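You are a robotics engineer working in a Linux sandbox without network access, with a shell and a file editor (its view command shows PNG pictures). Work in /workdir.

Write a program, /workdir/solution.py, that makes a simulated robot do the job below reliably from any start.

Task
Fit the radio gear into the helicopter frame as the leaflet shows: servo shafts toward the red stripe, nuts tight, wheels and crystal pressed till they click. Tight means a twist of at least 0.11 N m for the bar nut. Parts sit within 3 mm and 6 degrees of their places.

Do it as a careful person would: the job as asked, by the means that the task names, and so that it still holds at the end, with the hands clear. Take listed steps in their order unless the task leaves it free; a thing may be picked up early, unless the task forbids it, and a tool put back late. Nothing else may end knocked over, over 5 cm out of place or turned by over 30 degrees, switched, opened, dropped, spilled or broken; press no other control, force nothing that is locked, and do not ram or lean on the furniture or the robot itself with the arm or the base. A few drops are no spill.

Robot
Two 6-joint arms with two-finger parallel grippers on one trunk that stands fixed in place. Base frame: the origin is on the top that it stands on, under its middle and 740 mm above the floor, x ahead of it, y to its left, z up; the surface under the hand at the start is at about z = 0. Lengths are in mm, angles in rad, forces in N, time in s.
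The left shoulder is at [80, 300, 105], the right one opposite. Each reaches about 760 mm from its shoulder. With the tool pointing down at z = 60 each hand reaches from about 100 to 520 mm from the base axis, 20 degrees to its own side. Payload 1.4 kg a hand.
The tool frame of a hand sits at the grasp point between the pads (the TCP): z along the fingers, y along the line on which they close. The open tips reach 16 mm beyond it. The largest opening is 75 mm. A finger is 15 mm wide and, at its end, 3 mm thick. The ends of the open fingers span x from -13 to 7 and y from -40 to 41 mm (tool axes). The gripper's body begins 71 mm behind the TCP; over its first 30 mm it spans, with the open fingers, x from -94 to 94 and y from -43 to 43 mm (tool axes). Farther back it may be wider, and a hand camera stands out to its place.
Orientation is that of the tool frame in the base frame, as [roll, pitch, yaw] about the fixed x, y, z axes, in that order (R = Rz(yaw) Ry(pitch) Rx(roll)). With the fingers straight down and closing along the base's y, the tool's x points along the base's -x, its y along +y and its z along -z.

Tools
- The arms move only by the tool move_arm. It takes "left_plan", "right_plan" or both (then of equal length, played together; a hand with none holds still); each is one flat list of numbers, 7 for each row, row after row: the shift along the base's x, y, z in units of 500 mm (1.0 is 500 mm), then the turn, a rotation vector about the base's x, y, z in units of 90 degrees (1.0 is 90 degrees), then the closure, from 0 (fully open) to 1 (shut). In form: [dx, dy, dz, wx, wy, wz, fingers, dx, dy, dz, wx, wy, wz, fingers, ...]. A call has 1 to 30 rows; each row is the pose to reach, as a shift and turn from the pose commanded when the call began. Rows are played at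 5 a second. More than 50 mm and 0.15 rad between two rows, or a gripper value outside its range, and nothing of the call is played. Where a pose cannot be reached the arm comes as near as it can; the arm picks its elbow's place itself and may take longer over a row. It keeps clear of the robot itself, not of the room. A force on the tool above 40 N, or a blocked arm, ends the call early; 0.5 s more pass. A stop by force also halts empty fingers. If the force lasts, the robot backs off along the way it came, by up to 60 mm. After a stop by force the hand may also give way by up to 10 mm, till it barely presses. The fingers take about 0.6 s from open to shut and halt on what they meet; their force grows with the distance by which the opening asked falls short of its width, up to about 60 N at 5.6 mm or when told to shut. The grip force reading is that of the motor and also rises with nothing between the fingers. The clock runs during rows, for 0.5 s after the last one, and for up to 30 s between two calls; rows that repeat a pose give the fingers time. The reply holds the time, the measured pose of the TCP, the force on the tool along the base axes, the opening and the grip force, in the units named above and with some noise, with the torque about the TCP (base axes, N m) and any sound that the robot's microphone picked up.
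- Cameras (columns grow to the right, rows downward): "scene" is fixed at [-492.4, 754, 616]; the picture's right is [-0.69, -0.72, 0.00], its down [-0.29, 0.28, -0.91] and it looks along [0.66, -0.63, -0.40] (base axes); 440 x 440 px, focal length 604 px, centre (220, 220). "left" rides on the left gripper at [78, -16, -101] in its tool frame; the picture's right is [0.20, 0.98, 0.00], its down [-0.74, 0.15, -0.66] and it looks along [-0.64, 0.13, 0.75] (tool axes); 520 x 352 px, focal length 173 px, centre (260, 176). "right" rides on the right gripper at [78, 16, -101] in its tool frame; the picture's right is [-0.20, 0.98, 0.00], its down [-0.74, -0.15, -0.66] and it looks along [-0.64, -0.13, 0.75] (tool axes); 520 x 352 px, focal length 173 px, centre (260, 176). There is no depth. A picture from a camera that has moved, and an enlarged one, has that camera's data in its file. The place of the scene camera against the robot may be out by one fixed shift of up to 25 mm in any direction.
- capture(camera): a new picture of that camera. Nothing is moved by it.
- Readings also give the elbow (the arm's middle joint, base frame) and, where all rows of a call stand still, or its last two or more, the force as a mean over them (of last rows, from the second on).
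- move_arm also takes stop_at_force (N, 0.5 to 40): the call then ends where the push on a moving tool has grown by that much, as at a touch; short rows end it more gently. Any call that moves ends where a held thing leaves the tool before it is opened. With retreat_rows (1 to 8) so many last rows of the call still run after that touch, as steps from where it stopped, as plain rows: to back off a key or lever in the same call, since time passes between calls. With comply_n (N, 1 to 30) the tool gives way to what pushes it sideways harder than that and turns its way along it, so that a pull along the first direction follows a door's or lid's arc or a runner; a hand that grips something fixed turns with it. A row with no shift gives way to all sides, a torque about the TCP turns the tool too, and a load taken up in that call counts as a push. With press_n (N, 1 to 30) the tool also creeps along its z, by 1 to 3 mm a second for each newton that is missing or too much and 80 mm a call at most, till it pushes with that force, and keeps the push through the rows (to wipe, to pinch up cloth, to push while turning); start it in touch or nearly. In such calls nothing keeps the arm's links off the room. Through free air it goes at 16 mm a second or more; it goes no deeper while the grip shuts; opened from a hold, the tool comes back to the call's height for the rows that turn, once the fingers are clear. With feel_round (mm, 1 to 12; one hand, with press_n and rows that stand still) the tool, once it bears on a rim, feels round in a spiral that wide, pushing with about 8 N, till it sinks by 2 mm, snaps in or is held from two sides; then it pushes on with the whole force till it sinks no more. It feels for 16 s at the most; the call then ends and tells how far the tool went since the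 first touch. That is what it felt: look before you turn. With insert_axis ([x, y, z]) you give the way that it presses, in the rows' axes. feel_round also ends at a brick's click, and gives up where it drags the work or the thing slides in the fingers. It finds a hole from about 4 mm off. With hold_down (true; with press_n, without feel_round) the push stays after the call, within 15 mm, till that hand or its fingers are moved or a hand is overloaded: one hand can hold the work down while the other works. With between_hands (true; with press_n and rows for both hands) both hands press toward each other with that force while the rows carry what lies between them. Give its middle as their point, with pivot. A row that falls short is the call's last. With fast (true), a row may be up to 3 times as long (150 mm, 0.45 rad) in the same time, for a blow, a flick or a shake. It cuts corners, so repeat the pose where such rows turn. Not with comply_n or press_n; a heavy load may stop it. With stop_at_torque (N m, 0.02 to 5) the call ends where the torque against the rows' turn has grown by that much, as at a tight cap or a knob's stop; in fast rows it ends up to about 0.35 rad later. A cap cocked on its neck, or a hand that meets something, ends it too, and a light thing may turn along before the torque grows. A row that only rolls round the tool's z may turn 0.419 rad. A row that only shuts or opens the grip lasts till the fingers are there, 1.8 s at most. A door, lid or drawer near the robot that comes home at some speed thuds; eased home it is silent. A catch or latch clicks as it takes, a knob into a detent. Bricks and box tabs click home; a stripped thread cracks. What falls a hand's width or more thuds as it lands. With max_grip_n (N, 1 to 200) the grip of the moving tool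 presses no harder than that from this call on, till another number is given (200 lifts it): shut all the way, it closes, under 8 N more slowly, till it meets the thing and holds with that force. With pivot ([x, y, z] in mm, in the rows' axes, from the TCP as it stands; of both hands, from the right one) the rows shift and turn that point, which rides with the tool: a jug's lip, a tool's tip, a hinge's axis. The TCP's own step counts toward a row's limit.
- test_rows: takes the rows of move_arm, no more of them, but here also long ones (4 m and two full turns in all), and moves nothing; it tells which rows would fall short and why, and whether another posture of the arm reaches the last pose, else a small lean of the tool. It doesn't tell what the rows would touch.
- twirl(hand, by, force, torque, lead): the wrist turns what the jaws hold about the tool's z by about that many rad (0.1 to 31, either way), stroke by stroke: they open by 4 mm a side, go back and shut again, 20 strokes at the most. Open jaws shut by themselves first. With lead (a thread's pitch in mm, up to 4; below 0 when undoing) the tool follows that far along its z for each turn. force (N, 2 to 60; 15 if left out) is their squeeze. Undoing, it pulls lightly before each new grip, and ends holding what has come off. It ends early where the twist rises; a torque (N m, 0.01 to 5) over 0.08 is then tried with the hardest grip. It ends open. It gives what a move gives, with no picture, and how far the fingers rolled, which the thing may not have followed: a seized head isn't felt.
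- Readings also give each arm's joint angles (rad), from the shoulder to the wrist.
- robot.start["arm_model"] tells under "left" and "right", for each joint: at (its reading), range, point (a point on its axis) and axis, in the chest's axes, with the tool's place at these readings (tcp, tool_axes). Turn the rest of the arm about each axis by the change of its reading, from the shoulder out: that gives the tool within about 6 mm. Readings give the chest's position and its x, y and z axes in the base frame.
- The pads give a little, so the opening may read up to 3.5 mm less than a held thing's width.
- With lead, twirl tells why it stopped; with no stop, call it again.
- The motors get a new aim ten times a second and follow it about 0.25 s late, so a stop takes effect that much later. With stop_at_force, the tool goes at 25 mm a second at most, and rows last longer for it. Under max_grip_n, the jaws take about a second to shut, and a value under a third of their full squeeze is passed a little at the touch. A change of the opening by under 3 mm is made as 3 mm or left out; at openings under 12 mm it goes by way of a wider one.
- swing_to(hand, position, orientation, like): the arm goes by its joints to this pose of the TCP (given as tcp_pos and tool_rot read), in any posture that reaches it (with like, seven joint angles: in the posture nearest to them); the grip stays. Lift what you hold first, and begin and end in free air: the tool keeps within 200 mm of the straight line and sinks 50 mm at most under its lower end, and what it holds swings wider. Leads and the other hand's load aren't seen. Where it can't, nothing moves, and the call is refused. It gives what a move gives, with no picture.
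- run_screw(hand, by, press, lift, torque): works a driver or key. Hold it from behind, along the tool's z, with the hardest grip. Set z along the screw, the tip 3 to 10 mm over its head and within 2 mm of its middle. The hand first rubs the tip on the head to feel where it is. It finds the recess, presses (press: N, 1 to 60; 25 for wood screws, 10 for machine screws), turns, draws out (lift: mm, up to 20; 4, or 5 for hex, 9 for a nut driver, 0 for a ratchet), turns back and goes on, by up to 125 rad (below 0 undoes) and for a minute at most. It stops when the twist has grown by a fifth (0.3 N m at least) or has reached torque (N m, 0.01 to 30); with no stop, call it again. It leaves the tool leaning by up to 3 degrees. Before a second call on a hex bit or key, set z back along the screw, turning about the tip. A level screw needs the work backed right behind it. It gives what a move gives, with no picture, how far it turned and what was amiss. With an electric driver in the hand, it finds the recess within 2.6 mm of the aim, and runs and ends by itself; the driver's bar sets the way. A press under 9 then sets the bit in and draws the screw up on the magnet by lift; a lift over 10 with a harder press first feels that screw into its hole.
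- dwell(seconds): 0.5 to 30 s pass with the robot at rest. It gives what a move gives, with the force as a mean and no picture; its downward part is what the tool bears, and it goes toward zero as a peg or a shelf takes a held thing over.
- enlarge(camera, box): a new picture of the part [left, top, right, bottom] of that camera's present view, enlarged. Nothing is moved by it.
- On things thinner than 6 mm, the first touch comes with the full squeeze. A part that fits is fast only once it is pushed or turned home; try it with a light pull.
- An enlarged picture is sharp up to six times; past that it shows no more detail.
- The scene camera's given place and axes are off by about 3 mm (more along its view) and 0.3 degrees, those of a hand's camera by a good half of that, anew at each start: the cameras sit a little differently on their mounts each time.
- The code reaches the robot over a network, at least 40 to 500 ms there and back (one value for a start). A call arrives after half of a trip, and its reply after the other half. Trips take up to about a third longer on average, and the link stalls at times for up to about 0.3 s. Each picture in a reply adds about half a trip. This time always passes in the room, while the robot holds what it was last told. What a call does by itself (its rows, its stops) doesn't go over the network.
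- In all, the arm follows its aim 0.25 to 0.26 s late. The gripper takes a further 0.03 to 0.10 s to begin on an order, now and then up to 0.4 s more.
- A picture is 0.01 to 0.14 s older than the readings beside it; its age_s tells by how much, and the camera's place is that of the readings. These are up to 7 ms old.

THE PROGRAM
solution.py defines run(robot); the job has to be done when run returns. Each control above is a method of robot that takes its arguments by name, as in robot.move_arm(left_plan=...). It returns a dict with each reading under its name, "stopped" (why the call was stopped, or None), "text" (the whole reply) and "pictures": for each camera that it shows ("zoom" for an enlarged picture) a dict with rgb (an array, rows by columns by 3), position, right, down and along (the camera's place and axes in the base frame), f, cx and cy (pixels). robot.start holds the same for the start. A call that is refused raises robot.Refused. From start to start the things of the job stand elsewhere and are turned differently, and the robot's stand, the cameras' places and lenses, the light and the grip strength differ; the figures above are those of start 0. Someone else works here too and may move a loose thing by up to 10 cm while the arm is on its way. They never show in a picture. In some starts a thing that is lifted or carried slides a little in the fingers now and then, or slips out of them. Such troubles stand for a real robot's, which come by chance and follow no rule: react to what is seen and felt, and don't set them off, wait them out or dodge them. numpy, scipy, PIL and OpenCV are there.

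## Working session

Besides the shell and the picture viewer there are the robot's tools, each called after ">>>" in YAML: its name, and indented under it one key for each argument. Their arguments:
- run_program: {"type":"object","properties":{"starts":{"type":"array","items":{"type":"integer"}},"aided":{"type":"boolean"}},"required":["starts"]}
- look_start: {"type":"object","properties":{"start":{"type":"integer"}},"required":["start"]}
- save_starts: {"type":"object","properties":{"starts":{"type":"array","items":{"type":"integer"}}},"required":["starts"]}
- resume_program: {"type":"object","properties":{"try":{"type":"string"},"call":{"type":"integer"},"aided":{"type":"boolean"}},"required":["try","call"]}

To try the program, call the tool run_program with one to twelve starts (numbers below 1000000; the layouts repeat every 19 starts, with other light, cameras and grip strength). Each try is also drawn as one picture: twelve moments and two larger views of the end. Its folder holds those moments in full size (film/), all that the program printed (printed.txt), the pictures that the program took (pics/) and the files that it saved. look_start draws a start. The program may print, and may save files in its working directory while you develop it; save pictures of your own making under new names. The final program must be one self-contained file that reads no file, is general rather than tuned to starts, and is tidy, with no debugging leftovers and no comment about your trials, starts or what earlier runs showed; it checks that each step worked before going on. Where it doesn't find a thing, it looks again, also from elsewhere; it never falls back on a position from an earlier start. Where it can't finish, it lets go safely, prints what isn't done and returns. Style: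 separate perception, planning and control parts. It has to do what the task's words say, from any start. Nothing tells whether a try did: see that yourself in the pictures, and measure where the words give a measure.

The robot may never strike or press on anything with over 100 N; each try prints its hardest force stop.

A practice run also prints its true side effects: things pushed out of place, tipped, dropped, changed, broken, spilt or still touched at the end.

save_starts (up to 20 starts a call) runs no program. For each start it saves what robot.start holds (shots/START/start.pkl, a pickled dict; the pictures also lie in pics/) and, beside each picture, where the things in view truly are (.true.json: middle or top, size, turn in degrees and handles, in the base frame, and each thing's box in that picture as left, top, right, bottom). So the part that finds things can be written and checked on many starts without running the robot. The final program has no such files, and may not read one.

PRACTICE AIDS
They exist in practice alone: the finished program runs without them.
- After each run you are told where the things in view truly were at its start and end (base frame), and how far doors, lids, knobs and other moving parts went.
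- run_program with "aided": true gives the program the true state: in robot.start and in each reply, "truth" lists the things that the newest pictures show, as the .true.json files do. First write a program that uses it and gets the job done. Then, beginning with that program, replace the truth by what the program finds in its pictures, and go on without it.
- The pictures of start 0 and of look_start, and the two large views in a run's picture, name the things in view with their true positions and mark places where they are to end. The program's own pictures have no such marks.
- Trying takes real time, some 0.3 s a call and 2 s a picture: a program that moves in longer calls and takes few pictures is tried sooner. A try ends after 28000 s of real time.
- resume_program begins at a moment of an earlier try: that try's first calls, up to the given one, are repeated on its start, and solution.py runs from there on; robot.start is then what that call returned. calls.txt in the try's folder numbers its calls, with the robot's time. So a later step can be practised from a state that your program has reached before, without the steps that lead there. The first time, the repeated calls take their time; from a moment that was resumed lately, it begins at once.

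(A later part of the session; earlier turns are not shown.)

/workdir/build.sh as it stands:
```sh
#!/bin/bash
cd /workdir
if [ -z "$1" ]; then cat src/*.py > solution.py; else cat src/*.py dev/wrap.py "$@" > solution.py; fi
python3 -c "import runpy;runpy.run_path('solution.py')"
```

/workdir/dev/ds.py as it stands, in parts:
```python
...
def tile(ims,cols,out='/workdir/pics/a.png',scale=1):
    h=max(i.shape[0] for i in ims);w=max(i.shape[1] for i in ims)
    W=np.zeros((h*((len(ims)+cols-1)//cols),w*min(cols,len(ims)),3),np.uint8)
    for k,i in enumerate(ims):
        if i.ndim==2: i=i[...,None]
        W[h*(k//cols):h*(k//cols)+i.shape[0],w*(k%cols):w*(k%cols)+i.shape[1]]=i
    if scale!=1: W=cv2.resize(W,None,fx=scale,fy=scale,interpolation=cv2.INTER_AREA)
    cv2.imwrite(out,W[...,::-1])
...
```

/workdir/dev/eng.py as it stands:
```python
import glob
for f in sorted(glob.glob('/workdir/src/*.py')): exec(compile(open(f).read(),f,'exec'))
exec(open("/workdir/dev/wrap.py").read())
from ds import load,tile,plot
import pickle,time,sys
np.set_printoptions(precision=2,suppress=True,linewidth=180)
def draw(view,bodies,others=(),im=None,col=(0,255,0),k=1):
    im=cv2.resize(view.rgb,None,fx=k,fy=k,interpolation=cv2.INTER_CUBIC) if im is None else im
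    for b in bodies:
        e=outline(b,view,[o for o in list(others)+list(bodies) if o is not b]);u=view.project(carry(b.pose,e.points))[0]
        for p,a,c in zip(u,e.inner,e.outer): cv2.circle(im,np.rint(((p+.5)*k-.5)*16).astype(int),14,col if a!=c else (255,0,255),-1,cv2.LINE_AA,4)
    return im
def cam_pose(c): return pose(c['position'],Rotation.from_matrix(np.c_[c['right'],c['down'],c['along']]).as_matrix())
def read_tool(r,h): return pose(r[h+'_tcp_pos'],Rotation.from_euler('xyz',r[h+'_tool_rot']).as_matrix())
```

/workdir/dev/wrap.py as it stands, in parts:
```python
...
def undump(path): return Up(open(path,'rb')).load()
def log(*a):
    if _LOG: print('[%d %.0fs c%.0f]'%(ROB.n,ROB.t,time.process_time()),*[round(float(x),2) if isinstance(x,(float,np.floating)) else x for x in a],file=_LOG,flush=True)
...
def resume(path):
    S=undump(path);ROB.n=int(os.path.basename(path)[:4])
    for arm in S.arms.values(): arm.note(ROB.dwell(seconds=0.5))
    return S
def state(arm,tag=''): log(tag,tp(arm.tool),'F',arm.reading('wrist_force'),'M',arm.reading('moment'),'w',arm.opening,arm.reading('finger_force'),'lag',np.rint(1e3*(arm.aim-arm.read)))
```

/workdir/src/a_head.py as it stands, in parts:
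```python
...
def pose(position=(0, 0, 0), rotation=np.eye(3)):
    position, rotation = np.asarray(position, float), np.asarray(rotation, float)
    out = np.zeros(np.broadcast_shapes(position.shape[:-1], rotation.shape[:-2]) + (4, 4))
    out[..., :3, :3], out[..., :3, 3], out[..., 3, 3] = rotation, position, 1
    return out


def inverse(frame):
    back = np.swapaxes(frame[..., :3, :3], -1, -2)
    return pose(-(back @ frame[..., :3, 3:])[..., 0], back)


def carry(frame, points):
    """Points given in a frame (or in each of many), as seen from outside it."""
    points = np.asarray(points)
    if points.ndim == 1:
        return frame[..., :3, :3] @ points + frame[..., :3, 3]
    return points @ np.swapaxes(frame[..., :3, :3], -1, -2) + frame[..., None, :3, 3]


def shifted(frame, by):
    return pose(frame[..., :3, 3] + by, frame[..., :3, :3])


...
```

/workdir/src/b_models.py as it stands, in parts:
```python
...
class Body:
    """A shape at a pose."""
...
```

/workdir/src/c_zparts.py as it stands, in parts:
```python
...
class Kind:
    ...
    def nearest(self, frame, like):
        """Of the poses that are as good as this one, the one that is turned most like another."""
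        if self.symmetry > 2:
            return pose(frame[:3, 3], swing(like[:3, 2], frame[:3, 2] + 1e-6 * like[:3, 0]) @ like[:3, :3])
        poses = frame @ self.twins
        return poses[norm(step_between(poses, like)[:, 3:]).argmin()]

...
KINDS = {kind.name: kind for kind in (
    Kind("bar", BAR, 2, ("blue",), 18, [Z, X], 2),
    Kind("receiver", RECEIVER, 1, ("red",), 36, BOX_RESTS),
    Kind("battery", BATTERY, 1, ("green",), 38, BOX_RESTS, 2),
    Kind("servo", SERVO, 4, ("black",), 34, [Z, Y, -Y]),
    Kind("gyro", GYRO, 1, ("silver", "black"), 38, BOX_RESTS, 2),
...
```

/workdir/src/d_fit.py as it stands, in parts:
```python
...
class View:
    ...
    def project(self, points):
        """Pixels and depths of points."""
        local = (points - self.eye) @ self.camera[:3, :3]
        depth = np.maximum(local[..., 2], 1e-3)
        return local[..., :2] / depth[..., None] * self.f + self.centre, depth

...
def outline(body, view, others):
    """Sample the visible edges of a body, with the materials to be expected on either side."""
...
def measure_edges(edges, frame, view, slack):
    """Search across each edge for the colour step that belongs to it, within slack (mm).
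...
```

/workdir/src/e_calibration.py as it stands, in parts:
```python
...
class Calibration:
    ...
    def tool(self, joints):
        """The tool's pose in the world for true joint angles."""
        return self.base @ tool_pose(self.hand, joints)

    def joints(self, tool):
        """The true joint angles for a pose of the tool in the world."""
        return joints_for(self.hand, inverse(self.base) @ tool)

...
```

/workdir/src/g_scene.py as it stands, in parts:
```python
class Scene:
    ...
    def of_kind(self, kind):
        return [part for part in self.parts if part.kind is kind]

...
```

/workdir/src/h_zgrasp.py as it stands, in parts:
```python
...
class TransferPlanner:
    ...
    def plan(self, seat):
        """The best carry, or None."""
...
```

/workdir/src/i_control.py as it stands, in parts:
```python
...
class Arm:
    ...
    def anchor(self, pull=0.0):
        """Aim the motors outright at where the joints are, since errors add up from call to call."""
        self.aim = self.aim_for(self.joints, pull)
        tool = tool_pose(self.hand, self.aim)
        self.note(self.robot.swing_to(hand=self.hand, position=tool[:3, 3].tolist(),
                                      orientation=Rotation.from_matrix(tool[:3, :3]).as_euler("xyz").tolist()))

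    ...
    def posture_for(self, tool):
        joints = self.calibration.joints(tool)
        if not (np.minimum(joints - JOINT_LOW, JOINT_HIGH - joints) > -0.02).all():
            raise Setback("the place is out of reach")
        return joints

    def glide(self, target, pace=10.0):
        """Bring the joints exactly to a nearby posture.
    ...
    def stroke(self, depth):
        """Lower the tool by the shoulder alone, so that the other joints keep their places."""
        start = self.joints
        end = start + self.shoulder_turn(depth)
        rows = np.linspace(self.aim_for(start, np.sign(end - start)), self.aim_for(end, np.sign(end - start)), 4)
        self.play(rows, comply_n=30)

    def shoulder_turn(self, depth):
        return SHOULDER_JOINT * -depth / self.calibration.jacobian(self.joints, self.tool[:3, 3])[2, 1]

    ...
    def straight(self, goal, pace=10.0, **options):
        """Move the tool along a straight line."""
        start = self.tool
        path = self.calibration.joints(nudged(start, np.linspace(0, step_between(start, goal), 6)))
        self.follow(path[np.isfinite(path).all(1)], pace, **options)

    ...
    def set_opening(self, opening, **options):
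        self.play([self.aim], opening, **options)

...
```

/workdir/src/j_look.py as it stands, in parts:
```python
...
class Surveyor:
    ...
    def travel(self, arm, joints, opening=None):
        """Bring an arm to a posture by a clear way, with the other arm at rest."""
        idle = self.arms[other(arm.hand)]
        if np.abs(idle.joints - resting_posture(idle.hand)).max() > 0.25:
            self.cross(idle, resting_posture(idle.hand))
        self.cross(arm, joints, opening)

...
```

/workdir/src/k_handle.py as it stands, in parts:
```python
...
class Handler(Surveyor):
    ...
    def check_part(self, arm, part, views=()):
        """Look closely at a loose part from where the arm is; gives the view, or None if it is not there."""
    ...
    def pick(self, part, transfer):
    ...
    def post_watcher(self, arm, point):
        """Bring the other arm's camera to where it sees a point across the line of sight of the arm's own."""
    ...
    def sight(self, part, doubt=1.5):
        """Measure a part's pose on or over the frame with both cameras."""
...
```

>>> resume_program:
  try: "014_start0"
  call: 96

```text
start 0: the program ran to its end; ended at 523 s after 144 calls; force stops 0; side effects: none; picture: runs/019_start0/film.png
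truly, at the start (base frame, mm): servo middle [410.0, -132.0, 34.0], turned -90.0 degrees; servo middle [437.0, -197.0, 34.0], turned -63.0 degrees; servo middle [309.0, -137.0, 34.0], turned -57.0 degrees; servo middle [320.0, -192.0, 34.0], turned -90.0 degrees; clamp bar middle [255.0, 63.0, 20.0], turned -90.0 degrees; clamp bar middle [163.0, 70.0, 20.0], turned 92.0 degrees; flight battery middle [235.0, 282.0, 27.0], turned -23.0 degrees; silver gyro middle [410.0, 278.0, 29.0], turned -90.0 degrees; red receiver middle [301.0, 262.0, 23.0], turned 167.0 degrees; bar nut middle [255.0, -57.0, 18.0], turned -90.0 degrees; bar nut middle [201.0, -104.0, 18.0], turned 119.0 degrees; servo wheel middle [250.0, -112.0, 17.0], turned -90.0 degrees; servo wheel middle [250.0, -167.0, 17.0], turned -90.0 degrees; servo wheel middle [148.0, -126.0, 5.0], turned 153.0 degrees; servo wheel middle [105.0, -38.0, 5.0], turned 30.0 degrees; receiver crystal middle [376.0, 237.0, 15.0], turned -108.0 degrees
truly, at the end (base frame, mm): servo middle [412.0, -133.0, 34.0], turned -90.0 degrees; servo middle [380.0, 28.0, 48.0], turned -90.0 degrees; servo middle [380.0, 68.0, 48.0], turned -91.0 degrees; servo middle [320.0, -192.0, 34.0], turned -90.0 degrees; clamp bar middle [255.0, 63.0, 20.0], turned -90.0 degrees; clamp bar middle [163.0, 70.0, 20.0], turned 92.0 degrees; flight battery middle [235.0, 282.0, 27.0], turned -23.0 degrees; silver gyro middle [410.0, 278.0, 29.0], turned -90.0 degrees; red receiver middle [301.0, 262.0, 23.0], turned 167.0 degrees; bar nut middle [201.0, -104.0, 18.0], turned 119.0 degrees; servo wheel middle [250.0, -112.0, 17.0], turned -90.0 degrees; servo wheel middle [250.0, -167.0, 17.0], turned -90.0 degrees; servo wheel middle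 [148.0, -126.0, 5.0], turned 153.0 degrees; servo wheel middle [105.0, -38.0, 5.0], turned 30.0 degrees; receiver crystal middle [376.0, 237.0, 15.0], turned -108.0 degrees; red tape gun middle [274.0, 459.0, 29.0], turned 2.0 degrees
ons)
    ~~~~~~~~~^^^^^^^^^^^^^^^^^^^^^^^^^^^^^^^^^^^^^^^^^^^^^^^^^^^^^^^^^^^^^^^^^^^^^^^^^^^
  File "solution.py", line 1636, in play
    raise Setback(self.reply["stopped"])
<run_path>.Setback: stopped in row 1 (right hand): the held thing left the tool; the commanded pose is now the measured one
```

```bash
cd /workdir; ./lg | grep -v "glide" | cut -c1-330
```

```text
[98 188s] plan servo ('right', True, (1.73), [0.0, 0.0, 33.0], 20, '(-76 -210 54 h33 l37)', '(-7 0 70 h-0 l38)', '(0.0 0.0 28.5 y0.0 t0.0)')
[102 197s] locate servo 1 (-70.7 -205.6 33.9 y32.7 t0.0) sup 0.83 agr 0.81 sh 1.00 m 0.98 True
[108 210s] grip servo w 19.4 [-0.59 0.35 -1.56 -2.25 0.65 1.59] 0.69 80
[113 222s] gauge r [ 0.11 -1.03 -0.5 -0.02 0.13 -0.16] 0.81 369
[114 222s] gauge l [-0.09 0.96 0.79 -0.17 0.14 0.16] 0.8 337
[114 222s] sight [ 0.21 0.1 0.64 -0.82 -1.39 0.97] (1.4 -0.7 69.5 y1.1 t1.5) 0.69 143
[114 222s] align 17.46 [-0.6 2.2 0.08 2.99 -0.2 -1.12]
[117 228s] gauge r [-0.75 0.5 0.18 -0.07 0.02 0.03] 0.82 333
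[118 228s] gauge l [ 0.02 -0.03 -0.05 -0.08 0.06 -0.01] 0.81 303
[118 228s] sight [ 0.35 0.65 0.3 0.74 -0.78 0.94] (2.3 -0.9 53.0 y1.0 t0.9) 0.62 131
[118 228s] align 0.96 [-2.29 0.95 0.01 -0.57 0.48 -0.98]
[121 235s] gauge r [ 0.29 -0.13 -0.04 -0.03 -0.08 -0.02] 0.8 352
[122 235s] gauge l [-0.03 0.01 -0.05 -0.02 0.03 -0.01] 0.81 304
[122 235s] sight [ 0.44 -0.14 0.23 -0.33 -0.67 0.03] (2.1 -1.3 55.0 y-0.1 t0.6) 0.67 133
[122 235s] align 2.96 [-1.95 1.6 0.02 0.23 0.38 0.07]
[125 241s] gauge r [ 0.17 -0.04 -0.07 -0. 0.04 -0. ] 0.81 349
[126 241s] gauge l [ 0.01 -0.07 -0.12 -0.02 0.03 -0.01] 0.82 315
[126 241s] sight [-0.15 -0.17 -0.06 -0.22 0.21 -0.06] (2.1 -0.4 57.3 y-0.3 t0.5) 0.66 128
[126 241s] align 5.27 [-1.87 0.9 0.04 0.12 -0.18 0.3 ]
[129 247s] gauge r [ 0.15 -0.33 0.14 -0. -0.04 -0.02] 0.81 341
[130 247s] gauge l [-0.03 -0.53 0.09 0. 0.01 -0.04] 0.81 310
[130 247s] sight [-0.04 0.05 -0. 0.1 -0.08 -0.07] (0.8 -0.2 54.1 y-0.1 t0.4) 0.65 126
[130 247s] align 2.1 [-0.69 0.45 0.01 -0.14 -0.13 0.14]
[134 268s] gauge r [-0.76 0.62 -0.23 -0.02 -0. 0.07] 0.81 344
[135 268s] gauge l [-0.02 -0.03 -0.04 -0.01 0.05 -0.01] 0.83 311
[135 268s] sight [ 0. -0. 0.05 -0.16 -0.03 0.29] (0.8 -0.0 54.5 y0.2 t0.3) 0.66 126
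[135 268s] align 2.46 [-0.66 0.25 0.02 -0.01 -0.12 -0.2 ]
[139 287s] gauge r [ 0.67 -0.48 0.12 0.01 0.03 -0.08] 0.81 351
[140 287s] gauge l [ 0.06 0.23 -0.14 0.01 0.01 0.01] 0.83 308
[140 287s] sight [ 0.19 0.07 0.13 0.01 -0.37 0.08] (0.6 -0.2 54.2 y0.3 t0.4) 0.64 125
[140 287s] align 2.2 [-0.46 0.41 0.02 0.04 0.25 -0.29]
[144 303s] gauge r [-0.32 0.23 -0.13 0. -0.04 0.05] 0.82 353
[145 303s] gauge l [-0.03 -0.03 -0.03 0.01 0.01 -0. ] 0.83 311
[145 303s] sight [-0.03 -0.03 -0.07 0.02 0.15 0.14] (0.7 0.2 54.6 y0.4 t0.4) 0.67 124
[145 303s] align 2.61 [-0.55 0.1 0.02 -0.01 0.08 -0.44]
[149 318s] gauge r [-0.24 0.23 0.04 -0.02 0.03 -0.02] 0.8 351
[150 318s] gauge l [ 0.04 -0.03 -0.03 -0.01 0.01 -0. ] 0.83 309
[150 318s] sight [-0.24 -0.08 -0.03 -0.1 0.25 -0.27] (0.3 0.0 54.5 y0.2 t0.2) 0.64 124
[150 318s] align 2.49 [-0.18 0.2 0.02 0.08 -0.16 -0.24]
[151 322s] (-6 1 90 h-2 l35) F [-1. -3. 0.8] M [-0.01 0.03 0.01] w 19.1 28.1 lag [-3. 33. -6. 4. 2. -2.]
[152 322s] gauge r [ 0.07 -0.17 0.12 0.08 0.04 0.03] 0.8 337
[153 322s] gauge l [ 0.04 0.02 -0.01 -0. -0.02 0.01] 0.83 289
[153 322s] sight [-0.21 -0.49 -0.41 -0.88 0.78 -0.43] (0.8 0.4 50.5 y-0.1 t1.2) 0.64 124
[154 326s] (-6 1 74 h-2 l35) F [2. 2.7 0.1] M [-0.02 -0.02 0.05] w 19.1 27.5 lag [ -2. -12. 17. -12. 4. 4.]
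[155 326s] gauge r [ 0.18 0. -0.15 0.06 -0.04 -0.07] 0.72 319
[156 326s] gauge l [ 0.05 0.01 0.03 -0. 0.01 -0.02] 0.85 272
[156 326s] sight [-0.64 -0.47 -0.33 -0.24 0.97 -1.42] (0.0 0.3 34.5 y-1.0 t1.3) 0.61 116
[157 330s] (-6 1 69 h-2 l35) F [0.2 1.8 3. ] M [0. 0.05 0.03] w 19.1 27.5 lag [ -3. -10. 35. -35. 3. 3.]
[158 330s] gauge r [-0.33 0.18 -0.12 0.1 0.25 0.03] 0.69 324
[159 330s] gauge l [-0.01 0.05 0.08 0. 0.01 -0.01] 0.84 266
[159 330s] sight [-1. -0.49 -0.55 -0.09 1.54 -1.47] (-0.3 0.3 29.3 y-1.1 t1.5) 0.67 116
[162 335s] gauge r [ 0.52 -0.31 0.33 -0.11 -0.13 0.02] 0.82 333
[163 335s] gauge l [-0.08 0. 0.02 -0.02 0. -0. ] 0.84 286
[163 335s] sight [ 1.37 0.31 -2. 0.62 -1.66 0.76] (2.1 1.1 27.9 y1.1 t1.8) 0.64 175
[163 335s] plan servo ('right', True, (0.73), [0.0, 0.0, 30.5], 20, '(53 -269 53 h27 l22)', '(-4 -40 69 h-0 l22)', '(0.0 -40.0 28.5 y0.0 t0.0)')
[167 347s] locate servo 1 (57.1 -265.2 33.4 y26.9 t0.0) sup 0.78 agr 0.71 sh 1.00 m 0.86 True
[173 361s] grip servo w 19.4 [ 0.64 0.12 -0.16 -1.16 1.12 0.51] 0.74 99
[178 374s] gauge r [-0.92 -0.11 -0.45 -0.04 0.12 0.03] 0.81 324
[179 374s] gauge l [-0.16 0.35 0.66 -0.2 0.15 0.08] 0.86 304
[179 374s] sight [-0.74 -0.2 0.84 -0.4 -0.64 -0.68] (-2.5 -37.9 72.3 y-0.2 t0.7) 0.76 189
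[179 374s] align 20.3 [ 3.64 -0.42 0.05 2.6 -1.32 0.23]
[182 380s] gauge r [ 0.84 -0.64 0.26 0.01 0.04 -0.14] 0.83 304
[183 380s] gauge l [ 0.03 -0.25 -0.24 -0.06 0.09 0.03] 0.89 267
[183 380s] sight [ 0.15 0.92 0.33 1.15 -0.61 0.71] (0.5 -39.2 53.1 y0.7 t1.6) 0.73 146
[183 380s] align 1.08 [-0.4 -0.68 0.01 -1.37 0.46 -0.69]
[186 387s] gauge r [-0.55 0.4 -0.14 -0.04 -0.05 0.08] 0.84 309
[187 387s] gauge l [-0.08 -0.03 -0.01 -0.01 0.03 -0.02] 0.9 265
[187 387s] sight [-0.13 -0.11 -0.04 -0.1 0.1 -0.08] (0.9 -40.8 54.4 y-0.2 t0.3) 0.76 149
[187 387s] align 2.36 [-0.78 0.98 0.01 -0.08 -0.19 0.25]
[191 411s] gauge r [-0.04 -0.38 -0.14 -0.03 0.01 -0.04] 0.84 306
[192 411s] gauge l [-0.11 -0.3 -0.03 0. 0.01 -0.01] 0.88 264
[192 411s] sight [-0. -0.13 0.04 -0.1 0.02 -0.33] (0.8 -40.5 54.6 y-0.5 t0.3) 0.76 149
[192 411s] align 2.63 [-0.58 0.79 0.01 -0.01 -0.23 0.52]
[195 417s] gauge r [ 0.04 0.23 -0.07 0. 0.03 0.04] 0.83 309
[196 417s] gauge l [0.01 0.11 0.01 0.01 0.01 0.01] 0.9 263
[196 417s] sight [ 0.05 -0.04 -0.03 -0.09 -0.06 0.28] (1.2 -40.1 54.6 y0.2 t0.4) 0.72 148
[196 417s] align 2.6 [-1.03 0.34 0.01 0.09 0.1 -0.19]
[200 442s] gauge r [-0.15 0.42 0.01 -0. 0.03 0.02] 0.84 307
[201 442s] gauge l [ 0.02 -0.18 -0.05 -0.02 0.02 0.01] 0.89 266
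[201 442s] sight [ 0.01 0.04 0.06 0.05 -0.12 -0.13] (0.5 -40.1 54.4 y0.1 t0.5) 0.75 142
[201 442s] align 2.38 [-0.36 0.37 0.01 0.07 0.21 -0.11]
[205 457s] gauge r [ 0.12 -0.69 -0.13 0.01 -0.02 -0.04] 0.83 314
[206 457s] gauge l [ 0.06 0.32 0.1 0.01 -0.02 0.01] 0.89 268
[206 457s] sight [ 0.06 0.03 -0.03 0.03 0.04 0.01] (0.9 -39.3 55.2 y0.2 t0.6) 0.76 141
[206 457s] align 3.21 [-0.66 -0.43 0.02 0.01 0.21 -0.17]
[210 469s] gauge r [ 0.07 0.08 0. 0. -0.01 -0.02] 0.85 311
[211 469s] gauge l [ 0.04 0.01 0.06 -0.02 0.01 0.02] 0.89 267
[211 469s] sight [-0.05 -0.08 0.01 -0.07 0.06 -0.25] (0.5 -39.8 54.8 y-0.1 t0.4) 0.74 140
[211 469s] align 2.8 [-0.26 0.04 0.01 0.12 0.09 0.07]
[215 479s] gauge r [-0.29 0.26 0.04 0. -0. 0.04] 0.85 306
[216 479s] gauge l [-0.07 -0.27 -0.14 -0.01 0.03 -0.02] 0.89 267
[216 479s] sight [-0.11 -0.11 -0.02 -0.2 0.13 0.07] (0.3 -39.8 54.9 y0.0 t0.2) 0.75 144
[216 479s] align 2.91 [-0.1 0.1 0.01 0.32 -0.04 -0.02]
[217 482s] (-4 -39 86 h0 l22) F [-2.4 -1.3 -0.5] M [-0.02 0.02 0.03] w 19.1 28.0 lag [-2. 22. -6. 0. 2. -4.]
[218 482s] gauge r [ 0.59 -0.29 0.5 0.07 0.07 -0.09] 0.8 301
[219 482s] gauge l [-0.02 0.03 0.09 0. -0.02 0. ] 0.88 261
[219 482s] sight [ 0.19 0.24 0.05 0.34 -0.3 0.3 ] (-0.0 -39.7 45.4 y0.3 t0.5) 0.73 138
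[220 486s] (-4 -39 78 h1 l23) F [3.3 4.1 1.6] M [-0.02 -0.01 0.01] w 19.1 28.2 lag [ -3. -35. 15. -18. -2. -3.]
[221 486s] gauge r [-0.64 0.58 -0.02 -0.07 -0.03 0.06] 0.83 278
[222 486s] gauge l [ 0.08 0.2 0.09 0.04 -0.07 0.02] 0.89 261
[222 486s] sight [ 0. -0.17 -0.04 -0.19 0.1 0. ] (0.3 -39.7 37.4 y0.0 t0.2) 0.71 121
[223 490s] (-4 -40 70 h1 l23) F [0.1 2.2 0.2] M [-0.05 0.03 -0.02] w 19.1 28.0 lag [ -2. -2. 13. -18. -0. -1.]
[224 490s] gauge r [-0.12 -0.24 -0.16 0.06 -0.05 0. ] 0.78 255
[225 490s] gauge l [ 0.02 0.02 -0.01 -0. -0.02 0.01] 0.88 263
[225 490s] sight [-0.13 -0.16 -0.13 -0.29 0.28 0.32] (0.3 -39.6 29.1 y0.3 t0.4) 0.71 126
[228 496s] gauge r [ 1.01 -0.78 -0.19 -0.01 0.07 -0.05] 0.84 303
[229 496s] gauge l [-0. -0.02 0.08 -0.04 -0.01 -0.01] 0.89 325
[229 496s] sight [ 0.14 0.56 -2.95 0.78 -0.1 0.54] (0.5 -38.9 26.3 y0.5 t0.8) 0.81 190
[229 496s] plan servo ('right', True, (0.33), [0.0, 0.0, 30.5], 20, '(27 -202 53 h-1 l15)', '(-3 -80 70 h-0 l15)', '(0.0 -80.0 28.5 y0.0 t0.0)')
[233 507s] locate servo 1 (29.6 -200.2 33.4 y0.1 t0.0) sup 0.79 agr 0.83 sh 1.00 m 0.93 True
[239 521s] grip servo w 19.1 [ 0.08 0.09 0.63 -0.59 0.7 0.05] 0.71 101
[240 523s] > move_arm stopped in row 1 (right hand): the held thing left the tool; the commanded pose is now the measured one
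[240 523s] Traceback (most recent call last):
 File "solution.py", line 2145, in run
 try: main(ROB)
 ~~~~^^^^^
 File "solution.py", line 2174, in run
 S.travel(arm,arm.calibration.joints(shifted(entry,22*Z)@inverse(arm.grip)));arm.anchor();part.pose=arm.tool@arm.grip
 ~~~~~~~~^^^^^^^^^^^^^^^^^^^^^^^^^^^^^^^^^^^^^^^^^^^^^^^^^^^^^^^^^^^^^^^^^^^
 File "solution.py", line 1792, in travel
 self.cross(arm, joints, opening)
 ~~~~~~~~~~^^^^^^^^^^^^^^^^^^^^^^
 File "solution.py", line 1797, in cross
 arm.follow(plan_path(arm.calibration, self.space(arm), arm.joints, joints, widest, arm.load), opening=opening)
 ~~~~~~~~~~^^^^^^^^^^^^^^^^^^^^^^^^^^^^^^^^^^^^^^^^^^^^^^^^^^^^^^^^^^^^^^^^^^^^^^^^^^^^^^^^^^^^^^^^^^^^^^^^^^^^
 File "solution.py", line 1657, in follow
 self.play(np.vstack([postures + lead, postures[-1] + lead[-1]]), opening, **options)
 ~~~~~~~~~^^^^^^^^^^^^^^^^^^^^^^^^^^^^^^^^^^^^^^^^^^^^^^^^^^^^^^^^^^^^^^^^^^^^^^^^^^^
 File "solution.py", line 1636, in play
 raise Setback(self.reply["stopped"])
<run_path>.Setback: stopped in row 1 (right hand): the held thing left the tool; the commanded pose is now the measured one

[240 523s] end
```

```bash
cd /workdir/dev; cat > m3.py <<'E'
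def bring(S,part,seat,entry):
    for k in range(3):
        try:
            tr=S.plan(part,seat);arm=S.arms[tr.hand];S.pick(part,tr)
            S.travel(arm,arm.calibration.joints(shifted(part.kind.nearest(entry,tr.end),22*Z)@inverse(arm.grip)));break
        except Setback as e: log('SB',e);arm.held=None;arm.anchor();arm.set_opening(60);S.check_part(arm,part)
    arm.anchor();part.pose=arm.tool@arm.grip;S.post_watcher(arm,entry[:3,3]);return arm,part.kind.nearest(entry,tr.end)
def tryit(f,*a,**k):
    try: f(*a,**k)
    except Setback: pass
E
cp m3.py ex.py; cat > m3.py <<'E'
@harness
def run(robot):
    S=resume('/workdir/runs/019_start0/d/0229_state.pkl')
    part=S.scene.of_kind(KINDS['servo'])[2];seat=pose((0,-80,26))
    arm,entry=bring(S,part,seat,shifted(seat,26*Z))
    for off in ([1.2,0,0],[0,1.2,0],[-1.2,0,0],[0,-1.2,0],[0,0,0],[0,0,0]):
        for k in range(2):
            S.sight(part);arm.grip=inverse(arm.tool)@part.pose;goal=shifted(entry,np.array(off))@inverse(arm.grip)
            if k==0: arm.glide(arm.posture_for(goal)-arm.shoulder_turn(4));arm.anchor()
        arm.stroke(part.pose[2,3]-52+4);state(arm,'STROKE');S.sight(part)
        if part.pose[2,3]>50:
            tryit(arm.play,[arm.aim]*3,press_n=6,feel_round=3,insert_axis=[0,0,-1]);state(arm,'FEEL');part.pose=arm.tool@arm.grip;S.sight(part)
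        arm.grip=inverse(arm.tool)@part.pose
        arm.straight(shifted(arm.tool,(75-part.pose[2,3])*Z));arm.anchor();part.pose=arm.tool@arm.grip
E
cd ..;./build.sh dev/ex.py dev/m3.py
```

```text
(no output)
```

>>> resume_program:
  try: "019_start0"
  call: 229

```text
start 0: the program ran to its end; ended at 685 s after 90 calls; force stops 0; side effects: radio servo0 is still touched; picture: runs/020_start0/film.png
truly, at the start (base frame, mm): servo middle [410.0, -132.0, 34.0], turned -90.0 degrees; servo middle [437.0, -197.0, 34.0], turned -63.0 degrees; servo middle [309.0, -137.0, 34.0], turned -57.0 degrees; servo middle [320.0, -192.0, 34.0], turned -90.0 degrees; clamp bar middle [255.0, 63.0, 20.0], turned -90.0 degrees; clamp bar middle [163.0, 70.0, 20.0], turned 92.0 degrees; flight battery middle [235.0, 282.0, 27.0], turned -23.0 degrees; silver gyro middle [410.0, 278.0, 29.0], turned -90.0 degrees; red receiver middle [301.0, 262.0, 23.0], turned 167.0 degrees; bar nut middle [255.0, -57.0, 18.0], turned -90.0 degrees; bar nut middle [201.0, -104.0, 18.0], turned 119.0 degrees; servo wheel middle [250.0, -112.0, 17.0], turned -90.0 degrees; servo wheel middle [250.0, -167.0, 17.0], turned -90.0 degrees; servo wheel middle [148.0, -126.0, 5.0], turned 153.0 degrees; servo wheel middle [105.0, -38.0, 5.0], turned 30.0 degrees; receiver crystal middle [376.0, 237.0, 15.0], turned -108.0 degrees
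truly, at the end (base frame, mm): servo middle [380.0, -12.0, 90.0], turned -93.0 degrees; servo middle [380.0, 28.0, 48.0], turned -90.0 degrees; servo middle [380.0, 68.0, 48.0], turned -91.0 degrees; servo middle [320.0, -192.0, 34.0], turned -90.0 degrees; clamp bar middle [255.0, 63.0, 20.0], turned -90.0 degrees; clamp bar middle [163.0, 70.0, 20.0], turned 92.0 degrees; flight battery middle [235.0, 282.0, 27.0], turned -23.0 degrees; silver gyro middle [410.0, 278.0, 29.0], turned -90.0 degrees; red receiver middle [301.0, 262.0, 23.0], turned 167.0 degrees; bar nut middle [255.0, -57.0, 18.0], turned -90.0 degrees; bar nut middle [201.0, -104.0, 18.0], turned 119.0 degrees; servo wheel middle [250.0, -112.0, 17.0], turned -90.0 degrees; servo wheel middle [250.0, -167.0, 17.0], turned -90.0 degrees; servo wheel middle [148.0, -126.0, 5.0], turned 153.0 degrees; servo wheel middle [105.0, -38.0, 5.0], turned 30.0 degrees; receiver crystal middle [376.0, 237.0, 15.0], turned -108.0 degrees
```

```bash
cd /workdir; ./lg | grep -v "glide\|gauge r" | sed 's/gauge l \(\[[^ ]* *[^ ]* [^ ]* [^ ]*\).*/L \1/' | cut -c1-330
```

```text
[231 500s] plan servo ('right', True, (0.83), [0.0, 0.0, 33.0], 20, '(27 -202 55 h-1 l15)', '(-3 -80 70 h-0 l15)', '(0.0 -80.0 26.0 y0.0 t0.0)')
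[235 510s] locate servo 1 (30.2 -201.8 33.4 y-0.2 t0.0) sup 0.80 agr 0.83 sh 1.00 m 0.97 True
[240 521s] grip servo w 19.1 [ 0.52 0.34 0.18 -2.3 0.73 0.22] 0.77 106
[246 532s] L [ 0.35 0.07 0.27
[246 532s] sight [-0.51 0.04 1.06 -0.51 -0.8 0.2 ] (-0.4 -78.1 74.4 y0.3 t0.7) 0.76 157
[250 538s] L [ 0.11 0.16 0.07
[250 538s] sight [ 0.15 0.07 0.01 0.26 -0.07 -0.15] (1.2 -79.5 55.4 y-0.2 t0.5) 0.69 128
[251 542s] STROKE (-1 -79 92 h-0 l15) F [-2.3 -1.8 -1.4] M [-0.02 0.02 0.01] w 19.1 28.0 lag [ -3. 28. -10. 4. 1. -1.]
[253 542s] L [ 0.05 0.07 0.18
[253 542s] sight [-0.23 -0.01 -0.3 0.19 0.58 -0.05] (0.3 -80.0 46.9 y-0.2 t1.2) 0.75 111
[257 547s] L [ 0.25 -0.12 -0.26
[257 547s] sight [-0.09 -0.37 0.21 -0.84 -0.24 -0.15] (0.3 -80.5 73.9 y-0.4 t1.6) 0.76 168
[261 554s] L [ 0.02 0.02 -0.11
[261 554s] sight [ 0.21 0.23 0.02 0.45 -0.17 0.15] (1.2 -80.2 56.0 y-0.2 t0.9) 0.74 127
[262 558s] STROKE (-1 -80 92 h-0 l15) F [-1.2 -1.1 -0.5] M [0.01 0. 0.04] w 19.1 28.0 lag [-2. 27. -8. 3. 2. -2.]
[264 558s] L [ 0.12 0.14 0.13
[264 558s] sight [-0.15 -0.08 -0.27 0.04 0.52 -0.09] (0.4 -80.3 46.5 y-0.2 t1.1) 0.76 112
[268 563s] L [-0.12 -0.33 -0.19 0.03
[268 563s] sight [-0.14 -0.22 0.24 -0.56 -0.29 -0.17] (0.6 -80.2 74.5 y-0.4 t1.1) 0.75 168
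[272 569s] L [-0.02 0.45 0.17 -0.05
[272 569s] sight [ 0.24 0.23 -0.03 0.57 -0.05 -0.19] (-0.1 -80.4 55.2 y-0.4 t1.0) 0.71 124
[273 573s] STROKE (-2 -79 95 h-0 l16) F [-1.5 -0.9 2. ] M [0. 0.05 0. ] w 19.1 27.7 lag [-3. 33. -6. 1. 1. -3.]
[275 573s] L [-0.02 -0.04 -0.03 -0.02
[275 573s] sight [-0.13 -0.09 -0.05 -0.03 0.22 -0.21] (-0.3 -80.3 51.1 y-0.6 t0.7) 0.74 121
[276 594s] > move_arm the right tool went since the first touch: [-0.7, -0.3, -0.4]
[276 594s] FEEL (-4 -77 69 h-1 l19) F [ 0.4 -1.4 3.9] M [-0.08 0.12 0.03] w 19.1 28.0 lag [ -21. 88. -197. 187. -22. -24.]
[278 594s] L [-0.11 -0.11 0.07 0.01
[278 594s] sight [-2.29 0. 0.82 -0.34 3.09 0.48] (-0.4 -79.2 26.6 y-0.7 t1.7) 0.73 111
[282 599s] L [-0.03 -0.05 0.11 -0.02
[282 599s] sight [-1.02 1.23 0.51 1.85 0.63 -0.02] (1.4 -81.6 42.1 y-1.7 t3.4) 0.54 108
[286 606s] L [-0.08 -0.09 -0.17 0.
[286 606s] sight [-0.73 -0.44 -0.09 -0.76 0.99 -0.58] (0.7 -83.0 55.1 y-0.5 t0.8) 0.5 123
[287 609s] STROKE (-0 -82 88 h-0 l19) F [-1.5 -1.4 -0.4] M [ 0. -0.03 -0.02] w 19.1 28.0 lag [ -2. 23. -10. 3. 2. 0.]
[289 609s] L [ 0.09 0.08 0.05
[289 609s] sight [-1.97 1.66 1.08 2.15 0.56 0.51] (-1.9 -81.7 46.5 y0.1 t2.1) 0.57 111
[293 615s] L [-0.06 -0.27 -0.17 0.06
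[293 615s] sight [-1.7 -1.98 0.17 -3.13 1.99 -2.01] (-1.4 -82.4 81.9 y-2.1 t3.6) 0.49 165
[297 621s] L [ 0.01 0.48 0.25
[297 621s] sight [ 1.2 1.41 0.17 1.88 -1.72 1.8 ] (1.2 -78.6 56.2 y1.7 t3.2) 0.48 120
[298 625s] STROKE (0 -80 97 h2 l23) F [-2.5 -3. 4.3] M [-0.01 0.13 0.01] w 19.1 27.6 lag [-2. 44. -7. -1. -0. -1.]
[300 625s] L [ 0.01 -0.04 -0.09
[300 625s] sight [ 0.07 0.4 -0.14 0.77 0.3 0.38] (1.6 -78.1 55.6 y2.1 t3.7) 0.51 124
[301 644s] > move_arm the right tool went since the first touch: [2.3, 0.5, -2.8]
[301 644s] FEEL (3 -79 95 h2 l25) F [0.1 2.2 8. ] M [-0.1 -0.05 -0.03] w 19.1 27.8 lag [ -4. 66. -57. 59. -12. 5.]
[303 644s] L [ 0.07 -0.29 -0.37
[303 644s] sight [-1.08 3.14 -0.05 5.03 1.92 3.94] (4.2 -73.3 53.4 y5.8 t8.7) 0.47 164
[307 650s] L [-0.07 -0.05 0.06 0.01
[307 650s] sight [-1.9 -1.14 -0.23 -2.18 3.09 0.67] (-5.2 -83.4 59.3 y6.2 t5.7) 0.36 144
[311 656s] L [-0.06 -0.17 -0.12 -0.04
[311 656s] sight [-0.57 -1.04 1.15 -1.84 1.44 -2.64] (0.2 -81.1 55.9 y-2.7 t1.9) 0.43 128
[312 659s] STROKE (-0 -80 94 h-4 l26) F [-2.3 -2.3 2.5] M [ 0.03 -0.05 0.01] w 19.1 27.8 lag [-2. 40. -9. -1. 3. 1.]
[314 659s] L [-0.04 -0.13 -0.11 -0.01
[314 659s] sight [-0.3 0.24 0.19 -1.33 0.16 3.19] (-1.0 -81.1 53.4 y0.5 t3.5) 0.47 112
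[315 680s] > move_arm the right tool went since the first touch: [0.2, 0.2, -1.0]
[315 680s] FEEL (1 -81 93 h-4 l26) F [-2.9 -2. 3.9] M [-0.05 0.02 0.11] w 19.1 27.2 lag [ -0. 39. -13. 4. 7. 6.]
[317 680s] L [ 0.23 0.15 -0.04
[317 680s] sight [-1.57 0.03 0.66 -1.43 0.76 1.58] (-1.8 -81.9 52.6 y-0.9 t4.0) 0.49 110
[319 685s] end
```

```bash
cd /workdir/dev; cat > sh.py <<'E'
from eng import *
def show(views,others,kind,P,k=3,size=420):
    out=[]
    for v in views:
        u=v.project(carry(P,kind.shape.corners))[0];c=(u.min(0)+u.max(0))/2;k=size/(np.ptp(u,0).max()*1.25+10)
        M=np.array([[-k,0,size/2+k*c[0]],[0,-k,size/2+k*c[1]]]);im=cv2.warpAffine(v.rgb,M,(size,size),flags=cv2.INTER_CUBIC);im=(255*(im/255)**.7).astype(np.uint8)
        e=outline(Body(kind.shape,P),v,others)
        if len(e.points)>3:
          f,w,s,_=measure_edges(e,P,v,.2)
          for p,st in zip(v.project(carry(P,e.points))[0],s): cv2.circle(im,np.rint((M@np.r_[p,1])*16).astype(int),20,(0,255,0) if st>.3 else (255,0,0),-1,cv2.LINE_AA,4)
        out.append(im)
    return out
if __name__=='__main__':
    ims=[]
    for a in sys.argv[1:]:
        r,n=a.split(':');f=[f for f in glob.glob(f'/workdir/runs/{r}*/d/{int(n):04d}_*.pkl') if 'sight' in f or 'loc' in f][0];D=undump(f)
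        ims+=show(D[0],D[1],D[2],D[-1].pose,size=330)
    tile(ims,4)
E
python3 sh.py 019:114 019:149 019:229 020:250
```

```text
Traceback (most recent call last):
  File "/workdir/dev/sh.py", line 16, in <module>
    r,n=a.split(':');f=[f for f in glob.glob(f'/workdir/runs/{r}*/d/{int(n):04d}_*.pkl') if 'sight' in f or 'loc' in f][0];D=undump(f)
                       ~~~~~~~~~~~~~~~~~~~~~~~~~~~~~~~~~~~~~~~~~~~~~~~~~~~~~~~~~~~~~~~~~~~~~~~~~~~~~~~~~~~~~~~~~~~~~~~~^^^
IndexError: list index out of range
```

View /workdir/pics/a.png

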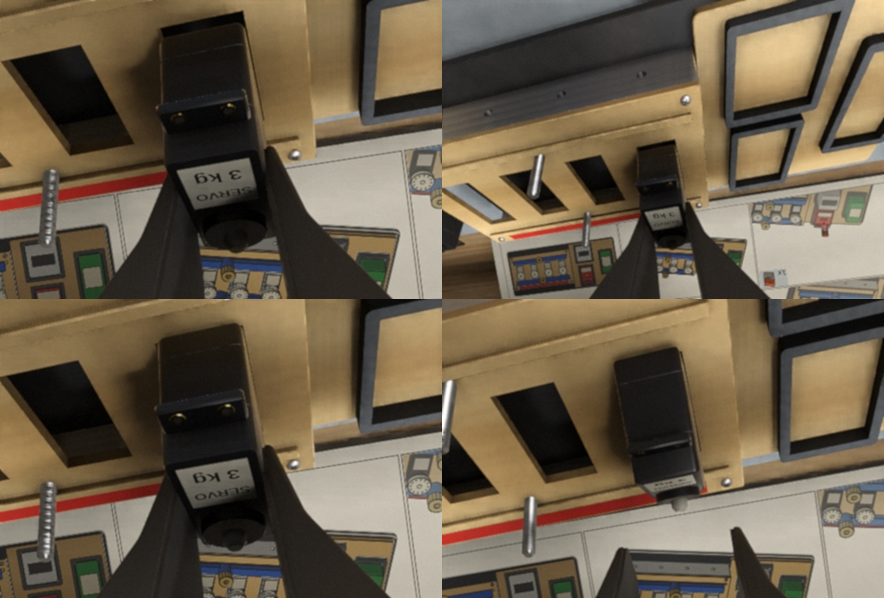

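```bash
cd /workdir/dev; python3 sh.py 019:114 019:150 019:229 020:250
```

```text
(no output)
```

View /workdir/pics/a.png

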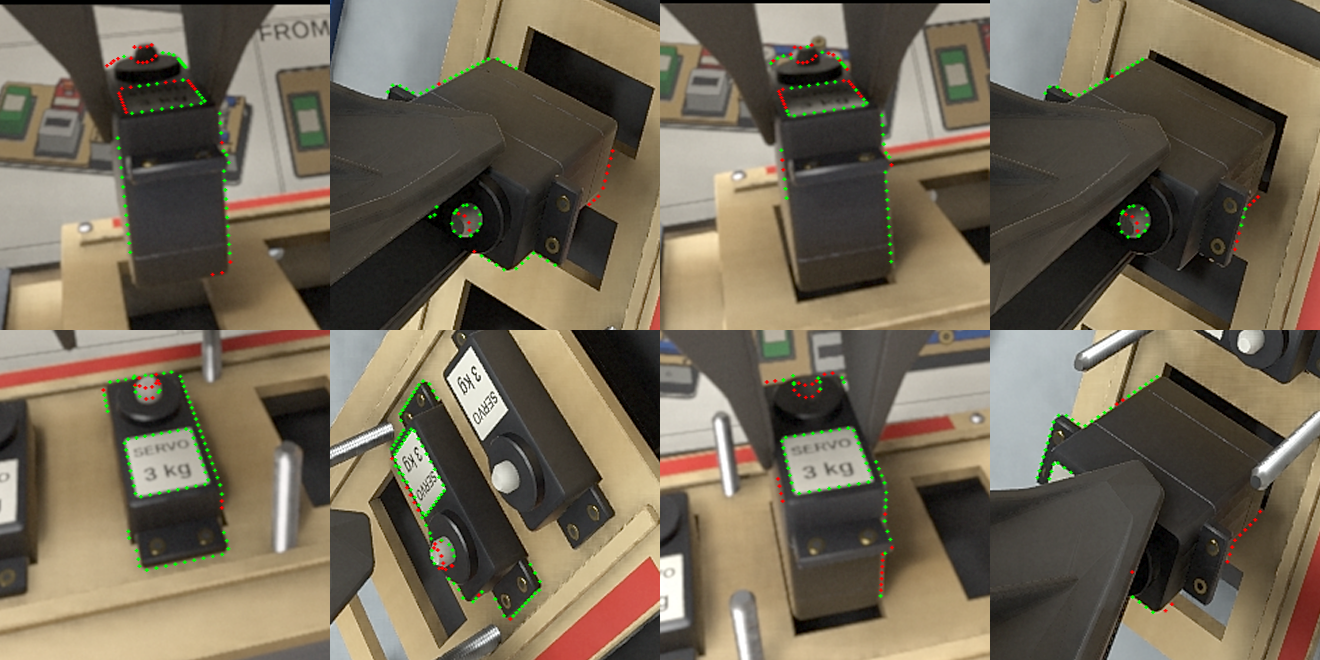

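```bash
cd /workdir/dev; cat g4.py; python3 - <<'E'
from eng import *
ims=[]
for f,z in (('019_start0/d/0229_sight_servo',28.5),('019_start0/d/0229_sight_servo',43),('019_start0/d/0229_sight_servo',38.5)):
    V,o,k,fit=undump('/workdir/runs/'+f+'.pkl')
    for v in V:
        g=np.mgrid[-13:13:.1,-30:30:.1];P=np.stack([g[1],g[0],g[0]*0+z],-1);u=v.project(P@fit.pose[:3,:3].T+fit.pose[:3,3])[0]
        im=cv2.remap(v.rgb,u.astype(np.float32),None,cv2.INTER_CUBIC);im=(255*(im/255)**.6).astype(np.uint8)
        im[30::50,::4]=(0,255,0);im[::4,::50]=(0,255,0);ims.append(im)
tile(ims,2)
E
```

```text
from eng import *
exec(open('dims.py').read());exec(open('ref.py').read())
C=pickle.load(open('close.pkl','rb'));mc=colour_features([140,150,160])
ground=Body(Shape([block((-219,79),(-290,290),(0,12),'mat'),block(2000,2000,(-10,0),'wood')]),pose([436,73,-4]))
S=build(P0);P=P0;ims=[]
def start(name,c,R): return pose(c,R)@pose(-S[name].middle)
Rz=lambda a:turn(Z*a*DEG)
J=[('servo',(0,1),(370,-132,33.5),[np.eye(3)],'sh f0 f1 fl fw sx bd bh shd la lb lw'),
('servo',(2,3),(486,-251,10),[Rz(a)@turn(X*s*np.pi/2) for a in range(-124,236,90) for s in(1,-1)],'sh f0 f1 fl fw sx bd bh shd la lb lw'),
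('bar nut',(4,5),(318,-44,17.5),[np.eye(3)],'nh'),('servo wheel',(6,7),(300,-112,16.5),[Rz(a) for a in (0,10,20)],'w0 wdot dr dd'),
('clamp bar',(16,17),(305,63,20),[np.eye(3)],'bw bt hole'),('flight battery',(18,19),(271,228,26.5),[Rz(124)],'btl btw'),
('silver gyro',(20,21),(452,251,29),[Rz(269)],'gl glw'),('red receiver',(22,23),(375,268,23),[Rz(0)],'rl0 rl1 rlw rs rsw rp0 rp1 pw pp'),
('receiver crystal',(24,25),(341,157,15),[Rz(a)@turn(Y*np.pi/2) for a in range(-119,240,90)],'cw ct c0')]
for name,ks,c,Rs,free in J:
    obs=[]
    for k in ks:
        mc=np.median(colour_features(C[6 if C[k]['h']=='right' else 24]['pics'][2]['rgb']).reshape(-1,3),0)+np.float32([.15,0,0]);vs=[View(C[k]['pics'][2],C[k]['cams'][2],mc)]
        f=max((fit_edges(S[name],start(name,np.add(c,(6+a,5+b,-1)),R),vs,[ground],stiffness(3,.02),2.5) for R in Rs for a,b in ((0,0),(4,0),(0,4),(-4,0),(0,-4),(-4,-4))),key=lambda f:f.support)
        obs.append([vs,f.pose])
    P=refine(name,P0,free.split(),obs,[ground],iters=(.7,.5,.35,.25,.2,.2));S1=build(P)
    ims+=[draw(o[0][0],[Body(S1[name],o[1])],[ground]) for o in obs]
tile(ims,5,scale=.7)
```

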